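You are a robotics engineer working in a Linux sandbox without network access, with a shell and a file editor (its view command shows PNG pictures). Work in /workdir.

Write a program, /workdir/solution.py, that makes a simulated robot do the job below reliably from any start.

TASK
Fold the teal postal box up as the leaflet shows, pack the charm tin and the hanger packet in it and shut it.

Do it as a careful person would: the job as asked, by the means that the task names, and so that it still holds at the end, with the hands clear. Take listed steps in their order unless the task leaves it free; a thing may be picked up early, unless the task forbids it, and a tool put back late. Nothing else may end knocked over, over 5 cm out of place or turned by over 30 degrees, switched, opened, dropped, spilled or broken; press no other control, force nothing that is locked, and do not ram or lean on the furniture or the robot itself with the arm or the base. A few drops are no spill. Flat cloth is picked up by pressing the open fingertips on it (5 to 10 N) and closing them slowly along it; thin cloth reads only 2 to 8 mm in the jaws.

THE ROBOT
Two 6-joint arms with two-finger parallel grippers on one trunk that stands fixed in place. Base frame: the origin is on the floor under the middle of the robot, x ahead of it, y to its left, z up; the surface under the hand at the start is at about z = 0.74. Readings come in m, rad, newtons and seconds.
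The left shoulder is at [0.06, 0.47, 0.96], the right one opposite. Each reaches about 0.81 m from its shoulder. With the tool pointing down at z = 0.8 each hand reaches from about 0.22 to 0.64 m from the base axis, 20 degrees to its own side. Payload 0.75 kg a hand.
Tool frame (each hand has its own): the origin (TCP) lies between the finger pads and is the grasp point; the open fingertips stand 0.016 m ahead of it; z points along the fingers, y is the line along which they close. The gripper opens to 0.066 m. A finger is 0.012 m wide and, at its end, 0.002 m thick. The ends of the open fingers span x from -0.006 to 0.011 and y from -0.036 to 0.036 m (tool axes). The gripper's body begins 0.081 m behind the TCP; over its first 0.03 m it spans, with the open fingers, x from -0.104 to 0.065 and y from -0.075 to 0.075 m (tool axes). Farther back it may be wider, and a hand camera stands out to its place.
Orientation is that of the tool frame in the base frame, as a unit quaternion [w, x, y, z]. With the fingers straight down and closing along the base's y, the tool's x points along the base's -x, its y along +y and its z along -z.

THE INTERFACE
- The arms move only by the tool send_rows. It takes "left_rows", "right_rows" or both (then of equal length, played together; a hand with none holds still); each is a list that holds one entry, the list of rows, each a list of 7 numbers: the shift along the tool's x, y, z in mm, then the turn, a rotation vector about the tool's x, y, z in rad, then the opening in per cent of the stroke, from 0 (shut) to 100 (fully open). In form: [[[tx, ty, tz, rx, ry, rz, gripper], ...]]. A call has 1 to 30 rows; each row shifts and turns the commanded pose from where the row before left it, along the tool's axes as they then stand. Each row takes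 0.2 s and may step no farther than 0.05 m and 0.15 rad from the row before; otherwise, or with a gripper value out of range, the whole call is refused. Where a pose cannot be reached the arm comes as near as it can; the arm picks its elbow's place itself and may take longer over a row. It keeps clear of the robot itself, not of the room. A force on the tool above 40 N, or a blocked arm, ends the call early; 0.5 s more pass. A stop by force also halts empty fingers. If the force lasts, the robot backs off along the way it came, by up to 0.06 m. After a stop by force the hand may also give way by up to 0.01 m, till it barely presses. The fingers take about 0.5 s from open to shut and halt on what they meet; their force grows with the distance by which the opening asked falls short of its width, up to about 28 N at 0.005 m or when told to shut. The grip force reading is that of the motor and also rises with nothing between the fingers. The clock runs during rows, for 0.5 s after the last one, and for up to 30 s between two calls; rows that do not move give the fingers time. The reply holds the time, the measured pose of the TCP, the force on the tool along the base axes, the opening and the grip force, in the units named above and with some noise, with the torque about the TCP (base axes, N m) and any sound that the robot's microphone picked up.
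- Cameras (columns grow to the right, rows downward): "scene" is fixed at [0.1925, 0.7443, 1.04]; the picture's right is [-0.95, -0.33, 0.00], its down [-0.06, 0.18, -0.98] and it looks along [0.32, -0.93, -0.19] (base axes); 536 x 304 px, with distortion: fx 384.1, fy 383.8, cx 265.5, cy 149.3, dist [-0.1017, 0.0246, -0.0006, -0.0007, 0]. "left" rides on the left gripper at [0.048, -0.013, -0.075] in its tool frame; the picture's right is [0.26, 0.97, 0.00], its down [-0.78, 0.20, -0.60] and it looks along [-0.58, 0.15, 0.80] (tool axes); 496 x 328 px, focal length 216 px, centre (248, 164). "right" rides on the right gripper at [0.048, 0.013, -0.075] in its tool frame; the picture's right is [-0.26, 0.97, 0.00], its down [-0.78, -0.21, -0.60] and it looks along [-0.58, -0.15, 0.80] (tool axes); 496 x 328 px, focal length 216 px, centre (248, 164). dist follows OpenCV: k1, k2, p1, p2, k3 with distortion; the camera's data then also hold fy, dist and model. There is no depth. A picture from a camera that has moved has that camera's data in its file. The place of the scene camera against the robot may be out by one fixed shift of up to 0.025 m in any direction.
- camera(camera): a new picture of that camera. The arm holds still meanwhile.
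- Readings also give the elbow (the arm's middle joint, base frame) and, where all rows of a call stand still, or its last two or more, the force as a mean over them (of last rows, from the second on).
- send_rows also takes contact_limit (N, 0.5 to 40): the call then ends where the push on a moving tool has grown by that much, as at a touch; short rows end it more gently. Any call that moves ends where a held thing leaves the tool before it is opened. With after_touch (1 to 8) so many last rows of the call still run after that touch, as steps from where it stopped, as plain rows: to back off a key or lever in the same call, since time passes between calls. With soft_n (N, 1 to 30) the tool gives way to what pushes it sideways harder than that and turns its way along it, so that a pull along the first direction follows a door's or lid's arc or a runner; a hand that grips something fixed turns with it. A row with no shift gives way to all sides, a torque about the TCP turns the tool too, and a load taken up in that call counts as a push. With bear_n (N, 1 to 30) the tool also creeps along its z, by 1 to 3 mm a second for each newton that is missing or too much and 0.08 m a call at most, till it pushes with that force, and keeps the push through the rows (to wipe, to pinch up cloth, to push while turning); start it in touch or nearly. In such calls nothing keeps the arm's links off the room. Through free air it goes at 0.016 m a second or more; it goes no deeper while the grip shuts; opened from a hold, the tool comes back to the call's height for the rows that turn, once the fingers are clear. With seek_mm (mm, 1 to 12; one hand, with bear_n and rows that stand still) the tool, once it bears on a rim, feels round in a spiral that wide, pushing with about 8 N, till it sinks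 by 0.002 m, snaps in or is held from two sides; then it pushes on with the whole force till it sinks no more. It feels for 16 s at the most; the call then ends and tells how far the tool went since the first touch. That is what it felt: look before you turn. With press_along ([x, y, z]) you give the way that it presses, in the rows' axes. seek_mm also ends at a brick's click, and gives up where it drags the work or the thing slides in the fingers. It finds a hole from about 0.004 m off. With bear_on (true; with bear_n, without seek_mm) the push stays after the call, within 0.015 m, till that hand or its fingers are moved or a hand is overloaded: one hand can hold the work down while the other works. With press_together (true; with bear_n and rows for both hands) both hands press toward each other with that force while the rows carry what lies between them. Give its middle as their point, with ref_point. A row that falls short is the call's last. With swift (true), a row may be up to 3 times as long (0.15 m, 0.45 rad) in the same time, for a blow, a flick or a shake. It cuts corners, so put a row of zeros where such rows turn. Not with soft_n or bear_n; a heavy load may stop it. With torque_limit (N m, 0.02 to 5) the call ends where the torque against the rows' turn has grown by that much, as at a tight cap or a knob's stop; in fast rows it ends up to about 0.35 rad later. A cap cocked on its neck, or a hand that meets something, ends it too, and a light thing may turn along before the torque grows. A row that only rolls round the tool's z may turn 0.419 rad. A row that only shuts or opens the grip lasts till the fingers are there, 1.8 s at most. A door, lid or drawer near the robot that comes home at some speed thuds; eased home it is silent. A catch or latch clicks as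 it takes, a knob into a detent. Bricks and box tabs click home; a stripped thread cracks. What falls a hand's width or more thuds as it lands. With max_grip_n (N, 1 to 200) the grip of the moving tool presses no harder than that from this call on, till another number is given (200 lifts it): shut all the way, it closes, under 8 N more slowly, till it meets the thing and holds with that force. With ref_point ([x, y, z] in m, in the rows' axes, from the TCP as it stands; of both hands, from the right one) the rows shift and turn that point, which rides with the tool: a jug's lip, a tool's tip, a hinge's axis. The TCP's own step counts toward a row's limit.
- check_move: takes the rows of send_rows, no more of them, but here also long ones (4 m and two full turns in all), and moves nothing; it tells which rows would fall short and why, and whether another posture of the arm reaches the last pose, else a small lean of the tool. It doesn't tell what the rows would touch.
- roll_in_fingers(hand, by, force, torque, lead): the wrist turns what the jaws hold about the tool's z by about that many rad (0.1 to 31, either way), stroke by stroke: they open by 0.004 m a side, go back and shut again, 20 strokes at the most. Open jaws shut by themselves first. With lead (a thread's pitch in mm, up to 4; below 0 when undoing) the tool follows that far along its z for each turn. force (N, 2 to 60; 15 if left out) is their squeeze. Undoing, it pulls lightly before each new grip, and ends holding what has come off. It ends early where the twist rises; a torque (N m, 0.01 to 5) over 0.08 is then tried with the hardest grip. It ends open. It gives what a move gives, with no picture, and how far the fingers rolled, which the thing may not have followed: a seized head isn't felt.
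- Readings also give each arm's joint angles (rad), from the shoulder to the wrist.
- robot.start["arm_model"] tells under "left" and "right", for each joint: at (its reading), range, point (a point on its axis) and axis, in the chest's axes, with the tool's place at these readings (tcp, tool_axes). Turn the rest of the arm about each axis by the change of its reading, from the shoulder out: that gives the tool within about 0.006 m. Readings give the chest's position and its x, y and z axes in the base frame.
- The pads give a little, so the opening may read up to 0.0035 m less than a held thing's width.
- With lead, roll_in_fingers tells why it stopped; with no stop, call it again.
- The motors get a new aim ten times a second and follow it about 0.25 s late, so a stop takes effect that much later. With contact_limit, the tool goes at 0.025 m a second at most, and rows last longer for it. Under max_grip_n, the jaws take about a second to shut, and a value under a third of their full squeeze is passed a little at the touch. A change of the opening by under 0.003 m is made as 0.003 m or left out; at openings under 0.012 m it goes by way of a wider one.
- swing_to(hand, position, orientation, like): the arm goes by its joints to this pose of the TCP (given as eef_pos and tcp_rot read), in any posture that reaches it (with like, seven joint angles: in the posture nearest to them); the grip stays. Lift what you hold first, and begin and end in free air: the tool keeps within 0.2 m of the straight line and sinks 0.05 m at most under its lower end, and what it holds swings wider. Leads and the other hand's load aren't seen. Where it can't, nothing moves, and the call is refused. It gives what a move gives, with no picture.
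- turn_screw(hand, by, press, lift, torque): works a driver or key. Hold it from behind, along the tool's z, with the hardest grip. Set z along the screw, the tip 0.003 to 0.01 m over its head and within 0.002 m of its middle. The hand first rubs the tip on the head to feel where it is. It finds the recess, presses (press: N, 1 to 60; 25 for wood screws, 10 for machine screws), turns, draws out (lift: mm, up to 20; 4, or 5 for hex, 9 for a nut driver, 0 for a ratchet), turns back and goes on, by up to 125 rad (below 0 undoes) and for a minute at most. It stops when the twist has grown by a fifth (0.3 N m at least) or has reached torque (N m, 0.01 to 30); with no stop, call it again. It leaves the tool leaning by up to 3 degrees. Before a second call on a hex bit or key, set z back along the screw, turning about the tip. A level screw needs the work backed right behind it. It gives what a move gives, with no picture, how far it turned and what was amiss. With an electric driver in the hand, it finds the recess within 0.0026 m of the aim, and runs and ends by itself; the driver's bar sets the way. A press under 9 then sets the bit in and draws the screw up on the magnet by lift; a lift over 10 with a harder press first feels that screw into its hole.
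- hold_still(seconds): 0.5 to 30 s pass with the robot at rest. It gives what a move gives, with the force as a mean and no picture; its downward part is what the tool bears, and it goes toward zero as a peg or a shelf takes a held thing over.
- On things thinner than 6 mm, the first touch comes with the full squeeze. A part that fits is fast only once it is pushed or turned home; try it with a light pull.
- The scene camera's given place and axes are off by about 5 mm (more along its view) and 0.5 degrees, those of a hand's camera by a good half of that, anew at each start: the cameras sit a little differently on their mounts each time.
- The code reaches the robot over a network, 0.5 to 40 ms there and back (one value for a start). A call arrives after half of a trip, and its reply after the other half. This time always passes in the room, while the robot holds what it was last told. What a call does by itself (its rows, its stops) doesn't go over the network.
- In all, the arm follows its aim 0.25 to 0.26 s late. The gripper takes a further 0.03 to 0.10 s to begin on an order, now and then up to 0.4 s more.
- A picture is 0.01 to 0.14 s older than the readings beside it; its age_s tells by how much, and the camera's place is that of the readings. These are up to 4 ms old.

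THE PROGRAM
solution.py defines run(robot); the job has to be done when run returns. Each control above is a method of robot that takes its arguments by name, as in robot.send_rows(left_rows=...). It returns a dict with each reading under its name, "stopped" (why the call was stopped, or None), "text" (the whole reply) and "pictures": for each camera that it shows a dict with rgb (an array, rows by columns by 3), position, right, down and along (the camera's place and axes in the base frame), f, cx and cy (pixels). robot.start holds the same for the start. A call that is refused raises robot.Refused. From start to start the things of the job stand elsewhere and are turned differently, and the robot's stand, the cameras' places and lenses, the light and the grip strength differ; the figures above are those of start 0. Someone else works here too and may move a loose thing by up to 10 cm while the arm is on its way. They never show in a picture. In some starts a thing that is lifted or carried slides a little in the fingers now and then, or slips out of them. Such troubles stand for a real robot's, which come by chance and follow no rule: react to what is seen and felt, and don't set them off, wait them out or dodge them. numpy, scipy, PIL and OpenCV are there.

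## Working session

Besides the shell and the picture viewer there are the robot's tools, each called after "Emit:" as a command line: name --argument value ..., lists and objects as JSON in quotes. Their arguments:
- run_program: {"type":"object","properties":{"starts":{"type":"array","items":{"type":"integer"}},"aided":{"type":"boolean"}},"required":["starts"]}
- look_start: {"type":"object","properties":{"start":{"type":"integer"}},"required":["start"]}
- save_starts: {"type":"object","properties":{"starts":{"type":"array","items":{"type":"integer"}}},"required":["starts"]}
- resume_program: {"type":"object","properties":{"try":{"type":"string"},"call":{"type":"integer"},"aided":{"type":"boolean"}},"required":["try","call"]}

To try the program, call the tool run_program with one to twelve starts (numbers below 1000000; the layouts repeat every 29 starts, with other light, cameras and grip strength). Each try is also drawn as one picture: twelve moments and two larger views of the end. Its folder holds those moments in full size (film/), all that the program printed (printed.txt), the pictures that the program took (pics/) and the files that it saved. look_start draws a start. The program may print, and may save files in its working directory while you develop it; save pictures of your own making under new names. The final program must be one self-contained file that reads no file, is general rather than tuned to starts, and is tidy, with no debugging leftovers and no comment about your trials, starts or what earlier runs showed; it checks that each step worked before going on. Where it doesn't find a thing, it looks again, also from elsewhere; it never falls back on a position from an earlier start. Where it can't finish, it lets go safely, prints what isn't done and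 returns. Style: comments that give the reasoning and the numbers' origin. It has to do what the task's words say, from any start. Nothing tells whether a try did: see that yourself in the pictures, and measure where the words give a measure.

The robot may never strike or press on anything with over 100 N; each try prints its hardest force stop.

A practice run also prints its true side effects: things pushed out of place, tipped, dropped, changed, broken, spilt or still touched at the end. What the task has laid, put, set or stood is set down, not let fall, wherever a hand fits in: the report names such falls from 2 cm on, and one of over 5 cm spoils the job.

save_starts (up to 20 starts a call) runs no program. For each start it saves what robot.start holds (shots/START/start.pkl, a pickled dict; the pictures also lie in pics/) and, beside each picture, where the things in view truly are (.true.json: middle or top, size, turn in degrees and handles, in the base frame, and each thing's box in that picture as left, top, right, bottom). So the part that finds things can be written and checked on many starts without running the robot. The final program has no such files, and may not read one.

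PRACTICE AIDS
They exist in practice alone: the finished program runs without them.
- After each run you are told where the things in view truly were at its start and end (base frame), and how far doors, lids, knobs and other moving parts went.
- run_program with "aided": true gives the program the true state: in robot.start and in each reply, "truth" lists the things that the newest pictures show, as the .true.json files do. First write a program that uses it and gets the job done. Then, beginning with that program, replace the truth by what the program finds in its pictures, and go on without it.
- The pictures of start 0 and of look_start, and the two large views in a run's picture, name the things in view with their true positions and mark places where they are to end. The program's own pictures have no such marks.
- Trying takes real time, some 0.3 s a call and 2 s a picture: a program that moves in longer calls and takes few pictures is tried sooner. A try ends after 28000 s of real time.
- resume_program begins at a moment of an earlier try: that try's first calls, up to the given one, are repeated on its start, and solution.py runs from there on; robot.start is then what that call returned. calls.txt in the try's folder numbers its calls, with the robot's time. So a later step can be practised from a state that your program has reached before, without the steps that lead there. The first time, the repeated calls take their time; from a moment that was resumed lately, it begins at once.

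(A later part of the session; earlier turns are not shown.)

```bash
cd /workdir; cat src/g_fold.py
```

```text
# ---------------------------------------------------------------- folding
class Arc:
    """Poses of the open gripper whose outer finger follows a panel round its crease."""

    def __init__(self, box, name, edge, side, width, lean_along, camera):
        R, t = box.frames()[PANELS[name].parent]
        self.centre, self.out = t + R @ PANELS[name].hinge, R @ PANELS[name].outward
        self.along = np.cross(self.out, Z) * np.sign(np.cross(self.out, Z) @ side)
        self.edge, self.width, self.floor = edge, width, 0.0
        self.upright = rot(np.cross(Z, self.along), lean_along) @ frame(-Z, x=self.along * camera)

    def radial(self, angle):
        return self.out * np.cos(np.radians(angle)) + Z * np.sin(np.radians(angle))

    def pose(self, angle, radius, lean, along=0.0):
        """The pad's end at this place round the crease, its lowest corner level with the panel's underside."""
        R = rot(np.cross(Z, self.out), lean) @ self.upright
        end = finger(self.width, np.sign(R[:, 1] @ self.out))[:4] @ R.T
        lead = end.mean(0)
        lead = lead + self.out * ((end - lead) @ self.out).min() + Z * (end - lead)[:, 2].min()
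        point = self.centre + self.along * along + self.radial(angle) * radius + Z * (self.floor - CARD / 2)
        return point - lead, R


class Folding(Work):
    def touch_down(self, hand, arc, lean, along):
        """Set the finger on the table just outside the panel's edge and note how high the table feels."""
        rig = self.rig
        arc.floor = 0.004
        self.alight(hand, arc.pose(0, arc.edge + 0.008, lean, along))
        arc.floor, rig.arms[hand].push = 0.0, -Z * 9
        rig.move({hand: arc.pose(0, arc.edge + 0.008, lean, along)}, 0.002)
        arc.floor = rig.error(hand)[2]

    def lift(self, hand, arc, radius, leans, along, angles, preload):
        """Raise a panel by its edge, which the finger's pad presses toward the crease."""
        rig = self.rig
        rig.bear({hand: rig.arms[hand].push * Z - arc.out * preload, self.other(hand): -Z * 24 + arc.out * preload / 2})
        along += rig.error(hand) @ arc.along
        self.note("loaded", [hand])
        angles = np.linspace(*angles, int(np.radians(angles[1] - angles[0]) * radius / 0.003) + 2)
        rig.play({hand: [arc.pose(a, radius, lean, along) for a, lean in zip(angles, np.linspace(*leans, len(angles)))]},
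                 pushes={hand: [arc.radial(a + 90) * 3 - arc.radial(a) * preload for a in angles]})
        self.note("lifted", [hand])
        if rig.error(hand) @ arc.out < -0.015:
            raise Setback("the finger has slipped off the card's edge")

    def get_under(self, hand, arc, lean, along, depth, hold):
        """The lid's hand presses the raised lid flat, which rocks the rest of the blank off the table. The finger
        slides under the panel's edge, and the lid's hand goes over to hold the floor down."""
        rig, holder = self.rig, self.lid_hand
        rock = tip_pose(self.at(0, 140, 2.8), hold[1])
        self.approach({hand: arc.pose(0, arc.edge + 0.008, lean, along), holder: rock}, {hand: arc.width, holder: 0.0})
        arc.floor = 0.003
        self.alight(hand, arc.pose(0, arc.edge + 0.008, lean, along))
        self.hold(holder, rock, 14, 0.021)
        self.note("rocked")
        rig.move({hand: arc.pose(0, arc.edge - depth, lean, along)}, 0.003)
        rig.settle(hand, tries=1)
        self.note("under", [hand])
        rig.bear({holder: np.zeros(3)})
        rig.move({holder: (rock[0] + Z * 0.021, rock[1])}, 0.002)
        rig.move({holder: [(rock[0] + Z * 0.04, rock[1]), (hold[0] + Z * 0.04, hold[1])]})
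        self.note("let go", [hand])
        rig.move({holder: (hold[0] + Z * 0.02, hold[1])})
        rig.settle(holder, tries=1)
        rig.move({holder: (hold[0] - Z * 0.001, hold[1])}, 0.003)
        self.note("down")
        rig.bear({holder: -Z * 20})
        arc.floor = 0.0
        self.note("held")

    def fold_side(self, tag, top=160):
        rig, name, hand, holder = self.rig, "side" + tag, self.front_hand, self.lid_hand
        a, first, ears = (1 if tag == self.far else -1), self.box[name], ["fear" + tag, "bear" + tag]
        marks = (0, 0.047, 24), (90, 0.032, 20), (top, 0.032, 20)

        def arc_of(option):
            return Arc(self.box, name, 0.039, self.own(hand), 0.06, *option)

        def stages(option):
            return [(arc_of(option).pose(*mark, 0.015), self.box.copy(**{name: mark[0]}), 0.06) for mark in marks]

        option = self.choose(product((30, 38, 22) if tag == self.far else (14, 7), (1, -1)),
                             lambda o: self.clearance(hand, stages(o), self.flat_panels() + [name] + ears), 0.005)
        arc = arc_of(option)
        hold = self.plan_hold(holder, [(10 * a, 30), (0, 42)], stages(option))
        if first < 25:
            self.get_under(hand, arc, 24, 0.015, 0.009, hold)
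            self.lift(hand, arc, 0.031, (24, 20), 0.015, (5, 36), 6)
        else:
            entry = arc.pose(first - 25, 0.045, 20, 0.015)
            self.approach({hand: entry, holder: hold}, {hand: arc.width, holder: 0.0})
            self.hold(holder, hold, 22)
            rig.move({hand: entry}, 0.012)
        angles = np.linspace(45 if first < 25 else first - 15, top, 16)
        rig.play({hand: [arc.pose(t, 0.032, 20, 0.015) for t in angles]},
                 pushes={hand: [arc.radial(t + 90) * 4 for t in angles]})
        for _ in range(3):
            short = -rig.error(hand) @ arc.radial(top + 80)
            self.note("short", [hand])
            if short < 0.002:
                break
            rig.bear({hand: arc.radial(top + 80) * (np.linalg.norm(rig.arms[hand].push) + 3)})
        rig.call("hold_still", seconds=10)
        self.note("over", [hand])
        rig.bear({hand: np.zeros(3), holder: -Z * 10})
        rig.move({hand: [arc.pose(135, 0.038, 20, 0.015), arc.pose(105, 0.055, 20, 0.015)]}, 0.008)
        self.box = self.box.copy(**{name: 0.59 * top}, **dict.fromkeys(ears, -40))
        self.withdraw(*HANDS)

    def fold_ear(self, end, tag, top=152):
        rig, name, side = self.rig, end + tag, "side" + tag
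        hand = self.front_hand if end == "fear" else self.lid_hand
        holder, a, v = self.other(hand), (1 if tag == self.far else -1), (1 if end == "bear" else -1)
        first = self.box[name]

        def stage(camera, angle, wall=None):
            wall = np.interp(angle, (first, 30), (self.box[side], 88)) if wall is None else wall
            box = self.box.copy(**{name: angle, side: wall})
            R = frame(-Z, x=camera * box.copy(**{name: max(angle, 0)}).frames()[name][0] @ PANELS[name].outward)
            return tip_pose(box.on(name, self.flip * a * 96, v * 88), R), box, 0.0

        camera = self.choose((1, -1), lambda c: self.clearance(
            hand, [stage(c, t) for t in np.linspace(first, top, 6)], [name, side]), 0.02)
        start = stage(camera, first)
        path = [stage(camera, t) for t in np.linspace(max(first, 0), top, 21)]
        hold = self.plan_hold(holder, [(0, -72 * v), (0, -40 * v)], [start] + path[::4])
        self.approach({hand: start[0], holder: hold}, {hand: 0.04, holder: 0.0})
        self.hold(holder, hold, 16)
        rig.move({hand: start[0]}, 0.012)
        rig.settle(hand, tries=2)
        if first < 0:
            rig.play({hand: [stage(camera, t)[0] for t in np.linspace(first, 0, 8)]}, {hand: np.linspace(0.03, 0.012, 8)})
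        rig.grip(hand, 0.0, max_grip_n=12)
        self.note("pinch %.1f" % (rig.width(hand) * 1e3), [hand])
        n = len(path) // 3
        for part in (path[:n], path[n:2 * n], path[2 * n:]):
            rig.play({hand: [pose for pose, _, _ in part]}, pushes={hand: [box.frames()[name][0][:, 2] * 3 for _, box, _ in part]})
            self.note("ear", [hand])
        rig.call("hold_still", seconds=6)
        rig.arms[hand].push = np.zeros(3)
        rig.play({hand: [stage(camera, t, 90)[0] for t in np.linspace(top, 90, 10)]})
        self.note("back", [hand])
        rig.grip(hand, 0.016)
        self.box[name] = self.box[side] = 90
        self.withdraw(*HANDS)

    def raise_front(self):
        rig, hand, holder = self.rig, self.front_hand, self.lid_hand

        def arc_of(option):
            return Arc(self.box, "front", 0.0828, X, 0.04, *option)

        def stages(option):
            return [(arc_of(option).pose(t, r, 35), self.box.copy(front=min(t, 90)), 0.04)
                    for t, r in ((0, 0.09), (60, 0.07), (100, 0.07))]

        option = self.choose(product((0, 12, -12), (-1, 1)),
                             lambda o: self.clearance(hand, stages(o), ["base", "front", "top", "inner"]), 0.005)
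        arc = arc_of(option)
        hold = self.plan_hold(holder, [(0, 30), (0, 40)], stages(option))
        self.get_under(hand, arc, 35, 0.0, 0.012, hold)
        angles = np.linspace(5, 100, 26)
        rig.play({hand: [arc.pose(t, 0.07, np.interp(t, (0, 35), (35, 28))) for t in angles]},
                 pushes={hand: [arc.radial(t + 90) * 3 for t in angles]})
        self.note("front", [hand])
        rig.call("hold_still", seconds=6)
        rig.arms[hand].push = np.zeros(3)
        rig.move({hand: [arc.pose(75, 0.075, 28), arc.pose(50, 0.09, 28), arc.pose(50, 0.125, 28)]}, 0.012)
        self.box = self.box.copy(front=51, top=3, inner=1)
        self.withdraw(*HANDS)

    def straddle(self, front, top, inner, hug=False):
        """Pose, box and opening that put the inner finger on the inner wall. The outer finger stays clear behind the
        front wall or, with hug, holds it upright."""
        box = self.box.copy(front=front, top=top, inner=inner)
        R = self.stance(0, -np.interp(front + top + inner, (200, 245), (25, 10)), (-1, 0))
        side = self.lower_finger(R)[0]
        tip = tip_of(touching(box, "inner", (0, -129 if hug else -131), R, 0.0, (side,)))
        if hug:
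            width = (self.local(tip)[1] + 55.6) / 1000
            return tip_pose(tip, R, width, side), box, width - 0.001
        for width in np.linspace(0.042, STROKE, 13):
            pose = tip_pose(tip, R, width, side)
            if gap_to_box(pose[0] + finger_skin(width, (-side,), 0.002) @ R.T, box, ("base",)) > 0.005:
                break
        return pose, box, width

    def roll_over(self):
        """Roll wall top and inner wall over the ears. Simply pushed over, the wall top closes to 98 degrees and the
        tabs wedge on the floor. So the front wall is let lean out again, and the inner wall is levered down over the
        ears' rim, which bends its own crease. Then both fingers close the fold."""
        rig, hand, holder = self.rig, self.front_hand, self.lid_hand
        front, top, inner = (self.box[name] for name in ("front", "top", "inner"))

        def path(*marks, hug=False):
            return [self.straddle(*angles, hug) for a, b in zip(marks, marks[1:]) for angles in np.linspace(a, b, 4)[1:]]

        def push(stages, force, most):
            poses, boxes, widths = zip(*stages)
            rig.follow(hand, poses, widths, [box.frames()["inner"][0][:, 2] for box in boxes], force, most)

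        start, landed, halfway, levered = (front - 10, top - 4, inner - 4), (77, 97, 12), (79, 74, 49), (85, 48, 92)
        if top + inner < 35:
            over = path(start, (88, top, inner), (90, 35, 12), (85, 70, 12), landed) + path(landed, halfway)
        else:
            over = path(start, (72, 64, 44), halfway)
        lever, hug = path(halfway, (81, 56, 78), levered), path((90, 58, 74), (90, 78, 88), hug=True)
        hold = self.plan_hold(holder, [(0, 32), (0, 42)], (over + lever + hug)[::-3])
        (p, R), _, width = self.straddle(*start)
        self.approach({hand: (p + Z * 0.04, R), holder: hold}, {hand: width, holder: 0.0})
        self.hold(holder, hold, 22)
        rig.move({hand: (p, R)}, 0.012)
        rig.settle(hand, tries=2)
        try:
            push(over + lever, 1, 18)
            rig.call("hold_still", seconds=4)
            self.note("levered", [hand])
            push(hug, 3, 5)
            self.press_tabs()
        except Setback:
            # Unlatched, the fold springs open and would hang on half-open jaws.
            rig.arms[hand].push = np.zeros(3)
            rig.grip(hand, STROKE)
            raise

    def press_tabs(self):
        """Pinch the inner wall to the front wall and rock the hand. Rocked outward, the inner finger rises and lifts the
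        dragging tabs off the floor; rocked inward, it takes the wall down with it till they click into their slots."""
        rig, hand = self.rig, self.front_hand
        tip, rig.clicks = self.at(0, -50.9, 15), 0

        def pinch(lean, force, grip, width=0.0):
            rig.arms[hand].push = -Z * force
            rig.squeeze(hand, tip_pose(tip, self.stance(0, lean, (-1, 0))), width, max_grip_n=grip)

        pinch(-9, 0, 16)
        self.withdraw(self.lid_hand)
        for grip, force in [(16, 16)] * 2 + [(22, 16)] * 2 + [(22, 22)] + [(28, 22)] * 3:
            pinch(-6, 0, grip)
            closed = rig.width(hand) < 0.0115
            self.note("pinch w%.1f" % (rig.width(hand) * 1e3), [hand])
            if rig.width(hand) > 0.022:
                raise Setback("the inner wall doesn't come up to the front wall")
            for lean in (0, 4, 8, 11) if closed else (8,):
                pinch(lean, force * closed, grip)
            self.note("tabs%d" % rig.clicks, [hand])
            if rig.clicks >= 2:
                break
        pinch(0, 0, 200, 0.03 if rig.clicks else STROKE)
        self.box["front"], self.box["top"], self.box["inner"] = (89, 80, 99) if rig.clicks else (53, 55, 58)
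        self.withdraw(*HANDS)

    def set_lid(self):
        """Lift the lid once by the flap's end: its crease keeps some 10 degrees, so that fingers fit under it."""
        rig, hand, holder = self.rig, self.lid_hand, self.front_hand

        def arc_of(option):
            return Arc(self.box, "back", 0.167, X, 0.04, *option)

        def stages(option):
            return [(arc_of(option).pose(t, 0.17, 5 + t / 5), self.box.copy(back=t), 0.04) for t in (0, 32)]

        option = self.choose(product((0, 12, -12), (-1, 1)), lambda o: self.clearance(hand, stages(o), self.flat_panels()), 0.005)
        arc = arc_of(option)
        hold = self.plan_hold(holder, [(0, 10), (0, 25)], stages(option))
        self.approach({hand: arc.pose(0, 0.175, 5), holder: hold}, {hand: arc.width, holder: 0.0})
        self.hold(holder, hold, 20)
        self.touch_down(hand, arc, 5, 0.0)
        rig.arms[hand].push = -Z * 8 - arc.out * 10
        rig.move({hand: arc.pose(0, arc.edge, 5)}, 0.002)
        self.lift(hand, arc, arc.edge, (5, 12), 0.0, (0, 32), 12)
        rig.call("hold_still", seconds=3)
        rig.bear({hand: np.zeros(3), holder: -Z * 18})
        rig.move({hand: [arc.pose(32, arc.edge + 0.012, 5), arc.pose(16, arc.edge + 0.014, 5)]}, 0.012)
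        self.box["lid"] = 14
        self.withdraw(*HANDS)

    def rocked(self):
        """The box with its lid pressed flat on the table: the tray, light as it is, rocks up by the creases' set."""
        box = self.box.copy()
        box.x[3:5] = -box.dir(1, 0, 0)[:2] * np.radians(box["lid"] + box["back"])
        box.x[:3] += self.box.copy(lid=0, back=0).on("lid", 0, 93.1) - box.on("lid", 0, 93.1)
        return box

    def fold_leaf(self, name, top=172):
        """Fold a wing or the flap over onto the lid, which the other hand presses flat on the table."""
        rig, hand, holder = self.rig, self.lid_hand, self.front_hand
        u = np.sign(PANELS[name].outward[0])
        flat = self.rocked()

        def stage(option, angle):
            outward, camera = option
            if name == "flap":
                point = self.flip * 28, np.interp(angle, (20, 60), (213, 214.5))
                lean, width = np.interp(angle, (30, 120), (55, 35)), np.interp(angle, (30, 80, 135, top), (0.06, 0.03, 0.03, 0.01))
            else:
                point = u * np.interp(angle, (30, 80, 130, 160), (99, 95, 95, 97)), 158
                lean, width = np.interp(angle, (40, 110), (57, 42)), np.interp(angle, (40, 120), (STROKE, 0.0))
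            swing = rot(Z, -u * np.interp(angle, (50, 120), (outward, 0)))
            R = swing @ self.stance(0, lean, (camera, 0))
            box = flat.copy(**{name: angle})
            return touching(box, name, point, R, width, self.lower_finger(R)), box, width

        first = 24
        option = self.choose(product((20, 12, 5, 0), (-1, 1)), lambda o: self.clearance(
            hand, [stage(o, t) for t in np.linspace(first, top, 6)], ["lid", name]), 0.003)
        path = [stage(option, t) for t in np.linspace(first, top, 21)]
        places = [(-28, 150), (-28, 142)] if name == "flap" else [(self.flip * u * 5, 120), (self.flip * u * -8, 120)]
        hold = self.plan_hold(holder, places, path[::4], ("lid",))
        (under, R), _, width = path[0]
        under[2] = TABLE + lowest(R, width) + 0.0025
        behind = under - unit(R[:, 2] * [1, 1, 0]) * 0.02
        self.approach({hand: (behind, R), holder: hold}, {hand: width, holder: 0.0})
        self.alight(hand, (behind + Z * 0.002, R))
        rig.move({hand: (under, R)}, 0.004)
        rig.settle(hand, within=0.002, tries=2)
        self.note("under", [hand])
        self.hold(holder, hold, 27, 0.023)
        self.note("held")
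        poses, boxes, widths = zip(*path)
        rig.follow(hand, poses, widths, [box.frames()[name][0][:, 2] for box in boxes], 8 if name == "flap" else 6, holder=holder)
        self.note("leaf")
        rig.call("hold_still", seconds=8)
        rig.arms[hand].push = np.zeros(3)
        poses, _, widths = zip(*(stage(option, t) for t in np.linspace(top, 80, 8)))
        rig.play({hand: list(poses)}, {hand: widths})
        self.box[name] = 0.58 * top
        self.release(holder, 0.02)
        self.withdraw(*HANDS)

    def raise_back(self, top=50):
        rig, hand, holder = self.rig, self.lid_hand, self.front_hand

        def stage(camera, angle):
            box = self.box.copy(back=angle, lid=np.interp(angle, (0, 6, 12, 25), (self.box["lid"], 21, 30, 38)))
            R = self.stance(0, np.interp(angle, (12, 45), (55, 38)), (camera, 0))
            width = np.interp(angle, (0, 45), (STROKE, 0.055))
            return touching(box, "lid", (0, np.interp(angle, (0, 20), (176, 168))), R, width, self.lower_finger(R)), box, width

        angles = np.r_[0, 3, 6, 9, np.linspace(12, top, 8)]
        camera = self.choose((-1, 1), lambda c: self.clearance(hand, [stage(c, t) for t in angles[::2]], ("lid", "flap")))
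        path = [stage(camera, t) for t in angles]
        hold = self.plan_hold(holder, [(0, 5), (0, -5)], path[::3] + path[-1:])
        (under, R), _, width = path[0]
        under[2] = TABLE + lowest(R, width) + 0.0025
        behind = under + self.dir(0, 1) * 0.025
        self.approach({hand: (behind, R), holder: hold}, {hand: width, holder: 0.0})
        self.hold(holder, hold, 18)
        self.alight(hand, (behind + Z * 0.002, R))
        rig.move({hand: (under, R)}, 0.004)
        poses, boxes, widths = zip(*path)
        rig.follow(hand, poses, widths, [box.frames()["lid"][0][:, 2] for box in boxes], 2)
        rig.call("hold_still", seconds=6)
        rig.arms[hand].push = np.zeros(3)
        p, R = poses[-1]
        rig.move({hand: (p + self.dir(0, 1) * 0.11, R)}, 0.012)
        self.box["back"], self.box["lid"] = 18, 26
        self.withdraw(*HANDS)

    def shut(self):
        rig, hand, holder = self.rig, self.lid_hand, self.front_hand
        first = self.box["back"] + self.box["lid"]

        def stage(camera, total, flap=self.box["flap"]):
            back = np.interp(total, (first, 130), (self.box["back"], 90))
            box = self.box.copy(back=back, lid=total - back, flap=flap)
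            R = self.stance(0, np.interp(total, (70, 110, 160), (58, 46, 30)), (camera, 0))
            return touching(box, "lid", (0, 150), R, 0.0, (-1, 1)), box, 0.0

        def push(totals, force):
            poses, boxes, widths = zip(*(stage(camera, t) for t in totals))
            rig.follow(hand, poses, widths, [box.frames()["lid"][0][:, 2] for box in boxes], force)

        totals = np.linspace(first, 145, 17)
        camera = self.choose((-1, 1), lambda c: self.clearance(hand, [stage(c, t) for t in np.linspace(first, 180, 7)], ("lid", "flap")))
        path = [stage(camera, t) for t in totals]
        others = cKDTree(np.vstack([hand_points(pose, 0.0) for pose, _, _ in path[::3]]))

        def nest(option):
            return tip_pose(self.at(0, -54.5, 38), self.stance(0, -option[0], (option[1], 0)))

        hold = nest(self.choose(product((45, 50), (-1, 1)), lambda o: self.clearance(
            holder, [(nest(o), box, 0.011) for _, box, _ in path[::4]], ("front", "top", "inner"), others)))
        R = hold[1]
        start = path[0][0]
        behind = start[0] + self.dir(0, 1) * 0.07, start[1]
        self.approach({hand: behind, holder: hold}, {hand: 0.0, holder: 0.011})
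        rig.move({hand: behind, holder: (hold[0] + Z * 0.012, R)}, 0.012)
        rig.settle(holder)
        rig.move({holder: (hold[0] - Z * 0.003, R)}, 0.003)
        rig.bear({holder: -Z * 16})
        rig.bear({holder: -Z * 18 + self.dir(0, 1) * 4})
        self.note("nest")
        rig.move({hand: start}, 0.012)
        push(totals, 2)
        self.note("half")

        def horn(v, w, lean):
            R = self.stance(0, -lean, (np.sign(hold[1][:, 0] @ self.dir(1, 0)), 0))
            return tip_pose(self.at(0, v, w), R, 0.03, *self.lower_finger(R))

        def together(pose, total, force):
            lid, box, _ = stage(camera, total)
            rig.arms[holder].push = self.dir(0, 1) * force
            rig.arms[hand].push = box.frames()["lid"][0][:, 2] * 3 - self.dir(0, 1) * force / 2
            rig.move({holder: pose, hand: lid}, 0.003)
            self.note("tuck", [holder, hand])

        rig.bear({holder: np.zeros(3)})
        rig.move({holder: [(hold[0] - R[:, 2] * 0.015, R), horn(-64, 62, 28)]}, 0.008, widths={holder: 0.03})
        rig.settle(holder, tries=2)
        self.note("over")
        together(horn(-52, 54, 27), 145, 1)
        together(horn(-39, 46, 26), 145, 4)
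        together(horn(-39, 28, 36), 156, 4)
        push(np.linspace(158, 166, 3), 5)
        self.note("in", [holder, hand])
        rig.arms[holder].push = np.zeros(3)
        rig.arms[hand].push = -Z * 6 - self.dir(0, 1) * 2
        p, R = rig.arms[holder].aim
        rig.move({holder: (p - R[:, 2] * 0.035, R), hand: stage(camera, 171)[0]}, 0.005)
        self.note("off", [holder, hand])
        push(np.linspace(174, 181, 3), 5)
        self.note("down")
        rig.call("hold_still", seconds=3)
        self.box["back"], self.box["lid"], self.box["flap"] = 87, 95, 84
        self.release(hand, 0.02)
        self.withdraw(*HANDS)
```

```bash
cd /workdir; cat src/a_base.py src/d_rig.py
```

```text
from functools import lru_cache
from itertools import permutations, product

import numpy as np
import cv2
from numpy.lib.stride_tricks import sliding_window_view
from scipy.spatial.transform import Rotation
from scipy import ndimage
from scipy.spatial import cKDTree

X, Y, Z = np.eye(3)
HANDS = ("left", "right")
SHOULDER = {"left": np.array([0.06, 0.47, 0.96]), "right": np.array([0.06, -0.47, 0.96])}
UPPER, FORE, HAND = 0.3058, 0.300, 0.1997
DOWN = np.diag([-1.0, 1.0, -1.0])


def vec(*a):
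    return np.array(a, float)


def unit(a):
    return np.asarray(a, float) / np.linalg.norm(a)


def wrap(angle):
    return (angle + np.pi) % (2 * np.pi) - np.pi


def rot(axis, deg):
    return Rotation.from_rotvec(unit(axis) * np.radians(deg)).as_matrix()


def expm(rv):
    return cv2.Rodrigues(np.asarray(rv, float))[0]


def logm(R):
    return Rotation.from_matrix(R).as_rotvec()


def from_quat(q):
    return Rotation.from_quat([q[1], q[2], q[3], q[0]]).as_matrix()


def to_quat(R):
    q = Rotation.from_matrix(R).as_quat()
    return [float(q[3]), float(q[0]), float(q[1]), float(q[2])]


def frame(z, x=None, y=None):
    z = unit(z)
    if x is not None:
        y = unit(np.cross(z, x))
    else:
        y = unit(y - z * np.dot(y, z))
    return np.column_stack([np.cross(y, z), y, z])


def ry(a):
    c, s = np.cos(a), np.sin(a)
    return np.array([[c, 0, s], [0, 1, 0], [-s, 0, c]])


def rz(a):
    c, s = np.cos(a), np.sin(a)
    return np.array([[c, -s, 0], [s, c, 0], [0, 0, 1]])


def rx(a):
    c, s = np.cos(a), np.sin(a)
    return np.array([[1, 0, 0], [0, c, -s], [0, s, c]])


SIGN = {"left": -1.0, "right": 1.0}
KNEE = 0.196


def fk(hand, q, full=False):
    s = SIGN[hand]
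    A = rz(s * q[0])
    elbow = SHOULDER[hand] + A @ ry(q[1] + KNEE) @ Z * UPPER
    B = A @ ry(q[1] + q[2])
    wrist = elbow + B @ Z * FORE
    C = B @ rz(s * q[3]) @ ry(q[4])
    R = C @ rz(s * q[5])
    p = wrist + R[:, 2] * HAND
    if full:
        axes = np.array([s * Z, A[:, 1], A[:, 1], s * B[:, 2], C[:, 1], s * C[:, 2]])
        pts = np.array([SHOULDER[hand], SHOULDER[hand], elbow, wrist, wrist, wrist])
        return p, R, axes, pts
    return p, R


def ik(hand, p, R, flip=False):
    s = SIGN[hand]
    w = p - R[:, 2] * HAND - SHOULDER[hand]
    d = np.linalg.norm(w)
    dd = min(d, UPPER + FORE - 1e-6)
    phi = np.arctan2(w[1], w[0])
    pitch = np.arctan2(np.hypot(w[0], w[1]), w[2])
    a = np.arccos((UPPER**2 + dd**2 - FORE**2) / (2 * UPPER * dd))
    b = np.arccos((FORE**2 + dd**2 - UPPER**2) / (2 * FORE * dd))
    q1 = pitch - a - KNEE
    q2 = pitch + b - q1
    W = (rz(phi) @ ry(q1 + q2)).T @ R
    q4 = np.arccos(np.clip(W[2, 2], -1, 1)) * (-1 if flip else 1)
    k = np.sign(q4) or 1
    q3 = np.arctan2(k * W[1, 2], k * W[0, 2])
    q5 = np.arctan2(k * W[2, 1], -k * W[2, 0])
    return vec(s * phi, q1, q2, s * q3, q4, s * q5), d


# ---------------------------------------------------------------- moving the arms
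STROKE = 0.066
STIFFNESS = vec(100, 320, 240, 25, 130, 25)
SAG = np.radians([0, 1.05, 0.8, 4, 3, 0])


class Setback(Exception):
    """A step can't go on as planned; the hands back off and the program looks again."""


class Stopped(Setback):
    """The robot ended a move early."""


def between(a, b, s):
    return a[0] + (b[0] - a[0]) * s, a[1] @ expm(logm(a[1].T @ b[1]) * s)


def weight(hand, q):
    """The moment of the upper arm, the forearm and the hand about each joint, in m times their share of mass."""
    _, R, axes, points = fk(hand, q, True)
    links = (1, 0.5, points[1:3].mean(0)), (2, 1.0, points[2:4].mean(0)), (5, 1.3, points[3] + R[:, 2] * 0.08)
    return sum(mass * (np.cross(Z, middle - points) * axes).sum(1) * (np.arange(6) <= last) for last, mass, middle in links)


class Arm:
    def __init__(self, hand):
        self.hand = hand
        self.drag = np.zeros(3)
        self.bias = np.zeros(3)
        self.push = np.zeros(3)
        self.pushing = np.zeros(3)
        self.unsure = True

    def trail(self):
        """How far each joint comes to rest from its command."""
        load = weight(self.hand, self.q)
        lag = SAG * load
        lag[:3] += self.bias + self.drag * np.radians([0.12, 0.33 + 0.4 * abs(load[1]), 0.38])
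        return lag


class Rig:
    def __init__(self, robot):
        self.robot, self.reading, self.clicks = robot, robot.start, 0
        self.eyes = Eyes()
        self.arms = {h: Arm(h) for h in HANDS}
        for h, arm in self.arms.items():
            arm.width = self.width(h)
            self.resync(h)

    def read(self, hand):
        return np.array(self.reading[hand + "_eef_pos"]), from_quat(self.reading[hand + "_tcp_rot"])

    def joints(self, hand):
        return np.delete(self.reading[hand + "_joint angles"], 2)

    def width(self, hand):
        return self.reading[hand + "_grip_width"]

    def pose(self, hand):
        return self.eyes.true_pose(hand, *self.read(hand), self.joints(hand))

    def resync(self, hand):
        arm = self.arms[hand]
        arm.q, arm.aim, arm.unsure = self.joints(hand), self.pose(hand), True
        arm.drag, arm.bias, arm.push, arm.pushing = np.zeros((4, 3))
        arm.command = fk(hand, arm.q - arm.trail())

    def restate(self, hand):
        """After a row fell short the robot's commanded pose isn't known; an absolute move makes it known again."""
        p, R = self.arms[hand].command
        try:
            self.reading = self.call("swing_to", hand=hand, position=p.tolist(), orientation=to_quat(R),
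                                     like=list(self.reading[hand + "_joint angles"]))
            self.arms[hand].unsure = False
        except self.robot.Refused:
            pass

    def _command(self, hand, pose):
        """The pose to ask for so that the hand truly comes to rest at pose."""
        arm = self.arms[hand]
        q = min((wrap(ik(hand, *pose, flip)[0] - self.eyes.offsets(hand) - arm.q) for flip in (False, True)),
                key=lambda step: np.abs(step).sum()) + arm.q
        q[[3, 5]] = np.clip(q[[3, 5]], -3.03, 3.03)
        dq = q - arm.q
        arm.drag = np.clip(arm.drag - dq[:3] / 0.001, -1, 1)
        arm.bias = arm.bias * np.exp(-np.abs(dq[:5]).max() / 0.3)
        arm.q, arm.aim = q, pose
        q = q - arm.trail()
        change = arm.push - arm.pushing
        arm.pushing = arm.pushing + change * min(1, 3 / (np.linalg.norm(change) + 1e-9))
        p, R, axes, points = fk(hand, q, True)
        q += np.cross(axes, p + R[:, 2] * 0.016 - points) @ arm.pushing / STIFFNESS
        return fk(hand, q)

    def play(self, paths, widths=None, pushes=None, **options):
        """Run the hands along lists of true poses, one row each."""
        count = len(next(iter(paths.values())))
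        widths = {h: np.broadcast_to((widths or {}).get(h, self.arms[h].width), count) for h in paths}
        pushes = {h: np.broadcast_to((pushes or {}).get(h, self.arms[h].push), (count, 3)) for h in paths}
        extra = max(0, max(self.ramp(h) for h in paths) - count)
        pushes = {h: np.pad(f, ((0, extra), (0, 0)), "edge") for h, f in pushes.items()}
        paths = {h: path + path[-1:] * extra for h, path in paths.items()}
        widths = {h: np.pad(w, (0, extra), "edge") for h, w in widths.items()}
        count += extra
        for first in range(0, count, 30):
            rows = {}
            for h, path in paths.items():
                arm, out = self.arms[h], []
                for pose, arm.width, arm.push in list(zip(path, widths[h], pushes[h]))[first:first + 30]:
                    (p0, R0), (p1, R1) = arm.command, self._command(h, pose)
                    need = max(np.linalg.norm(p1 - p0) / 0.049, np.linalg.norm(logm(R0.T @ R1)) / 0.149)
                    arm.command = p1, R1 = between((p0, R0), (p1, R1), 1 / max(1, need))
                    opening = np.clip(100 * arm.width / STROKE, 0, 100)
                    out.append([float(v) for v in (*(R0.T @ (p1 - p0) * 1000), *logm(R0.T @ R1), opening)])
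                rows[h + "_rows"] = [out]
            self.reading = self.call("send_rows", **rows, **options)
            why = self.reading["stopped"]
            if why or "out of reach" in self.reading["text"]:
                for h in paths:
                    self.resync(h)
                raise Stopped(why or "a pose was out of reach")

    def ramp(self, hand):
        return int(np.ceil(np.linalg.norm(self.arms[hand].push - self.arms[hand].pushing) / 3 - 1e-6))

    def bear(self, pushes):
        """Change the forces that the hands put on what they touch, without moving them."""
        for h, push in pushes.items():
            self.arms[h].push = push
        self.play({h: [self.arms[h].aim] for h in pushes})

    def call(self, name, **args):
        reply = getattr(self.robot, name)(**args)
        self.clicks += str(reply.get("heard")).count("click")
        return reply

    def move(self, ways, step=0.025, turn=0.11, widths=None, rows=1, **options):
        """Go through each hand's list of poses in straight lines, at most step m and turn rad a row."""
        ways = {h: [self.arms[h].aim] + (w if isinstance(w, list) else [w]) for h, w in ways.items()}
        paths = {h: [] for h in ways}
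        for i in range(len(next(iter(ways.values()))) - 1):
            count = max(rows, *(int(np.ceil(max(np.linalg.norm(w[i + 1][0] - w[i][0]) / step,
                                                np.linalg.norm(logm(w[i][1].T @ w[i + 1][1])) / turn)))
                                for w in ways.values()))
            for h, w in ways.items():
                paths[h] += [between(w[i], w[i + 1], (k + 1) / count) for k in range(count)]
        self.play(paths, widths, **options)

    def route(self, hand, pose):
        """Poses along the straight line in joint space, which stays clear of the wrist's singular stretch."""
        start, end = self.arms[hand].q + self.eyes.offsets(hand), ik(hand, *pose)[0]
        count = int(np.abs(end - start).max() / 0.25) + 2
        return [fk(hand, start + (end - start) * (k + 1) / count) for k in range(count)]

    def travel(self, poses, widths=None, **options):
        """A long move through free air; where the hands would come near each other, one goes after the other."""
        for h in poses:
            if self.arms[h].unsure:
                self.restate(h)
        routes = {h: self.route(h, pose) for h, pose in poses.items()}

        def in_turn(waiting):
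            ways = {h: [self.arms[h].aim] * len(routes[HANDS[h == "left"]]) * (h == waiting) + r for h, r in routes.items()}
            count = max(len(way) for way in ways.values())
            return {h: way + way[-1:] * (count - len(way)) for h, way in ways.items()}

        def gap(ways):
            return min(0.03, *(gap_between(*(hand_points(pose, STROKE)[::3] for pose in pair)) for pair in zip(*ways.values())))

        self.move(max(map(in_turn, (None,) + HANDS), key=gap) if len(poses) > 1 else routes, 0.035, 0.12, widths, **options)

    def error(self, hand):
        return tip_of(self.pose(hand)) - tip_of(self.arms[hand].aim)

    def give(self, hand):
        """How far the fingertips give way to a newton, by the joints' springs (3 x 3)."""
        p, R, axes, points = fk(hand, self.joints(hand), True)
        J = np.cross(axes, p + R[:, 2] * 0.016 - points)
        return (J.T / STIFFNESS) @ J

    def follow(self, hand, poses, widths, normals, force, most=18.0, holder=None):
        """Push a panel round its crease. The crease's force is only roughly known and the arm is soft, so after
        each pose the push along the panel's normal is changed by what makes up the finger's lag."""
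        arm = self.arms[hand]
        for k, (pose, width, normal) in enumerate(zip(poses, widths, normals)):
            for _ in range(3):
                arm.push = normal * force
                dragged = self.error(holder) * [1, 1, 0] if holder else 0
                self.squeeze(hand, (pose[0] + dragged, pose[1]), width, 0.006, 1)
                lag = -self.error(hand) @ normal
                force = np.clip(force + np.clip(0.7 * lag / (normal @ self.give(hand) @ normal), -3, 3), 0, most)
                if lag < 0.003:
                    break
            self.followed(hand, k)
            if self.error(hand) @ normal < -0.012 or np.linalg.norm(self.error(hand)) > 0.02:
                raise Setback("a panel doesn't give way")

    def followed(self, hand, k):
        pass

    def trim(self, hand):
        """In free air, what is left of the fingertips' error is made up by waist, shoulder and elbow."""
        arm = self.arms[hand]
        p, R, axes, points = fk(hand, self.joints(hand), True)
        off = np.linalg.solve(np.cross(axes[:3], tip_of((p, R)) - points[:3]).T, self.error(hand))
        arm.bias = np.clip(arm.bias + 0.7 * off, -0.012, 0.012)
        arm.drag = np.where(np.abs(off) > 0.001, np.sign(off), arm.drag)

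    def settle(self, *hands, within=0.0013, tries=4):
        for _ in range(tries):
            off = [h for h in hands if np.linalg.norm(self.error(h)) > within]
            if not off:
                return True
            for h in off:
                self.trim(h)
            self.play({h: [self.arms[h].aim] for h in off})
        return all(np.linalg.norm(self.error(h)) < 2 * within for h in hands)

    def grip(self, hand, width, **options):
        self.play({hand: [self.arms[hand].aim] * 2}, {hand: width}, **options)

    def squeeze(self, hand, pose, width, step=0.004, rows=3, **options):
        """A slow move with card between the jaws. As the card gives way, the robot may take it for lost and stop."""
        push = self.arms[hand].push
        for tries_left in (2, 1, 0):
            try:
                return self.move({hand: pose}, step, widths={hand: width}, rows=rows, **options)
            except Stopped as stop:
                if "left the tool" not in str(stop) or not tries_left:
                    raise
                self.restate(hand)
                self.arms[hand].push = push

    def look(self, camera):
        return View(camera, self.call("camera", camera=camera)["pictures"][camera], self.reading)


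def tip_pose(point, R, width=0.0, side=0):
    """The tool pose that puts a fingertip's inner edge (side -1 or 1; 0: the shut pair's end) at point."""
    return point - R @ vec(0.0034, side * width / 2, 0.0161), R


def tip_of(pose, width=0.0, side=0):
    return pose[0] + pose[1] @ vec(0.0034, side * width / 2, 0.0161)


def lowest(R, width):
    """How far the fingers' lowest corner lies under the tool's origin."""
    return -min((finger(width, s, True) @ R[2]).min() for s in (-1, 1))


def lowest_of_tip(R):
    return -(R @ vec(0.0034, 0, 0.0161))[2]
```

```bash
cd /workdir; cat src/f_work.py src/j_job.py
```

```text
# ---------------------------------------------------------------- what all steps share
class Work:
    def __init__(self, rig):
        self.rig, self.things = rig, things_to_pack()
        self.box = self.seen = self.site = self.carried = None
        self.middle = 0.0

    def orient(self, yaw):
        """Fix which arm works at the lid and which at the front; everything after this is mirror-symmetric."""
        self.flip = 1 if np.cos(yaw) > 0 else -1
        self.lid_hand, self.front_hand = HANDS[::self.flip]
        self.far, self.near = "RL"[::self.flip]

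    def at(self, a, v, w):
        return self.box.at(self.flip * a, v, w)

    def dir(self, a, v, w=0):
        return self.box.dir(self.flip * a, v, w)

    def local(self, p):
        return self.box.local(p) * [self.flip, 1, 1]

    def stance(self, lean_a, lean_v, camera):
        """Fingers down, the wrist leaning by these degrees along a and v, the camera facing this way (a, v)."""
        return frame(-self.dir(np.tan(np.radians(lean_a)), np.tan(np.radians(lean_v)), 1), x=self.dir(*camera))

    def other(self, hand):
        return HANDS[hand == "left"]

    def own(self, hand):
        return self.dir(0, 1 if hand == self.lid_hand else -1)

    def lower_finger(self, R):
        return (int(np.sign(R[:, 1] @ self.dir(0, 1))),)

    def flat_panels(self):
        frames = self.box.frames()
        return [n for n, (R, t) in frames.items() if (t + PANELS[n].corners @ R.T)[:, 2].max() < TABLE + 0.008]

    def placed(self, x, lid_y):
        """The box as it is, lying along y with its floor's middle at x and lid_y toward the lid's hand."""
        box = self.box.copy()
        box.x[[0, 1, 5]] = x, self.middle + self.flip * lid_y, np.pi * (self.flip < 0)
        return box

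    def room(self, hand, pose, width=0.0):
        """How much room the arm has in this pose, in m; a joint's margin of 0.1 rad counts as 0.01 m."""
        asked = fk(hand, ik(hand, *pose)[0] - self.rig.eyes.offsets(hand))
        points = hand_points(pose, width)
        low = points[points[:, 2] < TABLE + 0.04]
        return min(joint_margin(hand, asked) / 10, gap_to_stand(hand_points(asked, width)) - 0.017, gap_to_stand(points),
                   self.site.gap_to_leaflet(points),
                   *(t.gap(low) for t in self.things if len(low) and t.place is not None and t is not self.carried))

    def clearance(self, hand, stages, touches=(), others=None):
        """The least room over the stages (pose, box, opening): to joint ends, stand, table, box and the other hand's points."""
        least = np.inf
        for (a, _, _), (b, _, _) in zip(stages, stages[1:]):
            poses = [between(a, b, s) for s in np.linspace(0, 1, 6)]
            jump = np.abs(np.diff([ik(hand, *pose)[0] for pose in poses], axis=0)).max()
            least = min(least, (1 - jump) / 10, *(joint_margin(hand, pose) / 10 for pose in poses))
        for pose, box, width in stages:
            if least < -0.01:
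                break
            body, fingers = (pose[0] + part @ pose[1].T for part in (BODY_SKIN, finger_skin(width)))
            least = min(least, self.room(hand, pose, width), body[:, 2].min() - TABLE - 0.005)
            if least > -0.01:
                least = min(least, gap_to_box(body, box) - 0.005, gap_to_box(fingers, box, touches) + 0.002)
            if least > -0.01 and others is not None:
                least = min(least, others.query(np.vstack([body, fingers]))[0].min() - 0.015)
        return least

    def choose(self, options, judge, enough=0.01):
        """The first option that leaves enough room, else the one that leaves most."""
        best = -np.inf, None
        for option in options:
            score = judge(option)
            if score > best[0]:
                best = score, option
            if score >= enough:
                break
        self.chosen(*best)
        if best[0] < -0.006:
            raise Setback("no room for the hand")
        return best[1]

    def chosen(self, score, option):
        pass

    def note(self, tag, hands=HANDS):
        pass

    def aside(self, hand, pose):
        """A waiting place on the arm's own side, clear of the box and the leaflet."""
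        p, R = pose
        side = -SIGN[hand]
        p = vec(np.clip(p[0], 0.33, 0.42), self.middle + side * max(0.16, side * (p[1] - self.middle)), max(p[2], TABLE + 0.12))
        while gap_to_box(hand_points((p, R), STROKE), self.box) < 0.02:
            p = p + Z * 0.01
        return p - self.site.leaflet[1] * max(0, 0.03 - self.site.gap_to_leaflet(hand_points((p, R), STROKE))), R

    def idle(self, hand, poses):
        """Where this hand waits while the other goes through these poses: two hands' widths farther to its side."""
        side = -SIGN[hand]
        y = side * max(0.2 + side * self.middle, *(side * p[1] + 0.26 for p, _ in poses))
        return self.aside(hand, (vec(0.36, y, TABLE + 0.17), rot(Z, -side * 90) @ DOWN))

    def withdraw(self, *hands):
        """Straight up out of the box, then toward the arm's own side."""
        rig, ways = self.rig, {}
        for h in hands:
            rig.arms[h].push = np.zeros(3)
            p, R = rig.arms[h].aim
            up = p + Z * max(0, TABLE + 0.08 - p[2], self.box.corners()[:, 2].max() + 0.025 - p[2])
            waiting = self.aside(h, (up, R))
            ways[h] = [(p + (up - p) * 0.1, R), (up, R), waiting if joint_margin(h, waiting) > 0.05 else (up + Z * 0.04, R)]
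        rig.move(ways)

    def approach(self, poses, widths, later=()):
        """From the arm's own side to just over these poses; a hand with none gets out of the way of the later ones."""
        rig = self.rig
        waiting = {h: self.aside(h, poses[h]) if h in poses else self.idle(h, later) for h in HANDS}
        rig.travel(waiting, widths, max_grip_n=200)
        rig.move({h: (vec(p[0], p[1], max(p[2] + 0.02, TABLE + 0.08)), R) for h, (p, R) in poses.items()})
        self.glance(next(iter(poses)))

    def alight(self, hand, pose):
        """Go to a pose just over the table. The arm's error is made up higher, where the finger can't catch on it."""
        self.rig.move({hand: (pose[0] + Z * 0.012, pose[1])}, 0.012)
        self.rig.settle(hand, tries=3)
        self.rig.move({hand: pose}, 0.004)

    def recover(self):
        """Let go of whatever is held or pressed and get the hands clear."""
        rig = self.rig
        for _ in range(3):
            try:
                for h in HANDS:
                    rig.arms[h].aim, rig.arms[h].push = (rig.pose(h)[0], rig.arms[h].aim[1]), np.zeros(3)
                    if rig.width(h) > rig.arms[h].width + 0.0015:
                        rig.grip(h, min(rig.width(h) + 0.025, STROKE))
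                rig.move({h: (arm.aim[0] - arm.aim[1][:, 2] * 0.02, arm.aim[1]) for h, arm in rig.arms.items()}, 0.005)
                self.withdraw(*HANDS)
                break
            except Stopped:
                continue
        self.carried = None

    def press(self, hand, point, R, width, force, over=0.008):
        """Come down on point, feel its true height and bear on it."""
        rig, arm = self.rig, self.rig.arms[hand]
        drop = lowest(R, width) - lowest_of_tip(R)
        rig.move({hand: tip_pose(point + Z * (drop + over), R)}, 0.012, widths={hand: width})
        rig.settle(hand, tries=2)
        rig.move({hand: tip_pose(point + Z * (drop - 0.003), R)}, 0.003)
        rig.bear({hand: -Z * min(force, 9)})
        arm.push = -Z * force
        rig.move({hand: (arm.aim[0] + Z * min(rig.error(hand)[2], 0.004), R)}, rows=2)

    def release(self, hand, rise=0.03):
        arm = self.rig.arms[hand]
        arm.push = np.zeros(3)
        self.rig.move({hand: (arm.aim[0] + Z * 0.004, arm.aim[1])}, rows=2)
        self.rig.move({hand: (arm.aim[0] + Z * rise, arm.aim[1])})

    def hold(self, hand, pose, force, over=0.008):
        self.press(hand, tip_of(pose), pose[1], 0.0, force, over)

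    def plan_hold(self, hand, places, stages, touches=None):
        """Where and how this hand bears on a flat panel, clear of the box in all its states and of the other hand."""
        own = 1 if hand == self.lid_hand else -1
        boxes = [box for _, box, _ in stages]
        others = cKDTree(np.vstack([hand_points(pose, width) for pose, _, width in stages]))

        def pose_of(option):
            place, lean_v, lean_a, camera = option
            R = self.stance(lean_a, own * lean_v, (np.sin(np.radians(camera)), own * np.cos(np.radians(camera))))
            return tip_pose(self.at(*place, 2.8), R)

        def judge(option):
            return self.clearance(hand, [(pose_of(option), box, 0.0) for box in boxes], touches or self.flat_panels(), others)

        return pose_of(self.choose(product(places, (35, 25, 45, 15), (0, 15, -15), (-90, 90, 0, -45, 45, 180)), judge, 0.004))


# ---------------------------------------------------------------- the whole job
class Unfinished(Exception):
    """The job can't be finished."""


class Job(Looking, Folding, Sliding, Packing):
    def achieve(self, what, done, step, tries=4, enough=None):
        """Repeat step, looking at the box after each go, until done."""
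        for _ in range(tries):
            if done():
                return
            try:
                step()
            except Setback as setback:
                print("%s: %s" % (what, setback))
                self.recover()
            self.take_stock()
        if not (enough or done)():
            raise Unfinished(what)

    def take_stock(self):
        for _ in range(3):
            try:
                return self.inspect()
            except Setback as setback:
                print("looking at the box: %s" % setback)
                self.recover()
        raise Unfinished("making out the box")

    def clear(self, stages):
        for thing in self.things:
            def out_of_the_way():
                return thing.place is not None and (self.packed(thing) and self.box.rolled()
                                                    or self.in_the_way(thing.outline(thing.place, thing.turn), stages).max() < 0)
            self.achieve("moving the %s aside" % thing.name, out_of_the_way, lambda: self.park(self.find(thing), stages), 6)

    def bring(self, x, lid_y, within=0.01):
        """Slide the box to where the arms reach what the next step needs."""
        def off():
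            goal = self.placed(x, lid_y)
            return max(np.linalg.norm((goal.x - self.box.x)[:2] * [1, 0.6]) / within, abs(wrap(goal.x[5] - self.box.x[5])) / 0.07)

        def step():
            goal = self.placed(x, lid_y)
            self.clear(self.way_to(goal))
            (self.drag if self.handles() else self.slide)(self.placed(x, lid_y))

        self.achieve("sliding the box into reach", lambda: off() < 1, step, 9, lambda: off() < 2.5)
        self.clear([self.box])

    def fold(self, what, done, place, step, **options):
        def placed_step():
            self.bring(*place)
            step()
        self.achieve("folding " + what, done, placed_step, **options)

    def settle_on_a_place(self):
        """Choose which arm takes the lid, and where along y the fingers have table under them all round the box."""
        self.orient(self.box.x[5])

        def margin(middle):
            self.middle = middle
            fingers = [self.placed(x, 0).at(self.flip * a, v, 0) for x, a, v in
                       ((0.345, 125, 0), (0.396, -125, 0), (0.38, 0, -148), (0.396, 60, 235), (0.396, 104, 171))]
            return min(self.site.inside(np.array(fingers)).min(), 0.025) - abs(middle) / 10

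        self.middle = max(np.linspace(-0.1, 0.1, 21), key=margin)

    def work(self):
        def side_is_up(tag, least=86):
            return self.box["side" + tag] > least or self.box["fear" + tag] > 45

        def leaf_is(name, least):
            return lambda: self.box[name] > least or self.box["back"] > 15

        self.fold("the lid", lambda: self.box["lid"] + self.box["back"] > 6.5, (0.345, 0), self.set_lid, tries=6)
        for tag, x in ((self.far, 0.345), (self.near, 0.418)):
            self.fold("a side", lambda: side_is_up(tag), (x, 0), lambda: self.fold_side(tag), enough=lambda: side_is_up(tag, 78))
        for end, tag in product(("fear", "bear"), (self.far, self.near)):
            self.fold("an ear", lambda: 70 < self.box[end + tag] < 112, (0.384, 0, 0.012), lambda: self.fold_ear(end, tag))
        self.fold("the front wall", lambda: self.box["front"] > 40, (0.378, 0, 0.025), self.raise_front)
        self.fold("the inner wall", lambda: self.box.rolled(), (0.378, 0, 0.03), self.roll_over)
        for tag, x in ((self.far, 0.362), (self.near, 0.395)):
            self.fold("a wing", leaf_is("wing" + tag, 89), (x, -0.06, 0.012), lambda: self.fold_leaf("wing" + tag),
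                      enough=leaf_is("wing" + tag, 85))
        self.fold("the flap", leaf_is("flap", 55), (0.385, -0.06, 0.02), lambda: self.fold_leaf("flap", 120))
        self.fold("the back wall", lambda: self.box["back"] > 15, (0.385, -0.06, 0.02), self.raise_back)
        self.achieve("packing", lambda: not self.unpacked(), lambda: self.pack(self.find(self.unpacked()[0])), 14)
        self.fold("the lid shut", lambda: self.box["back"] > 78 and self.box["back"] + self.box["lid"] > 172, (0.385, -0.06, 0.025), self.shut)
```

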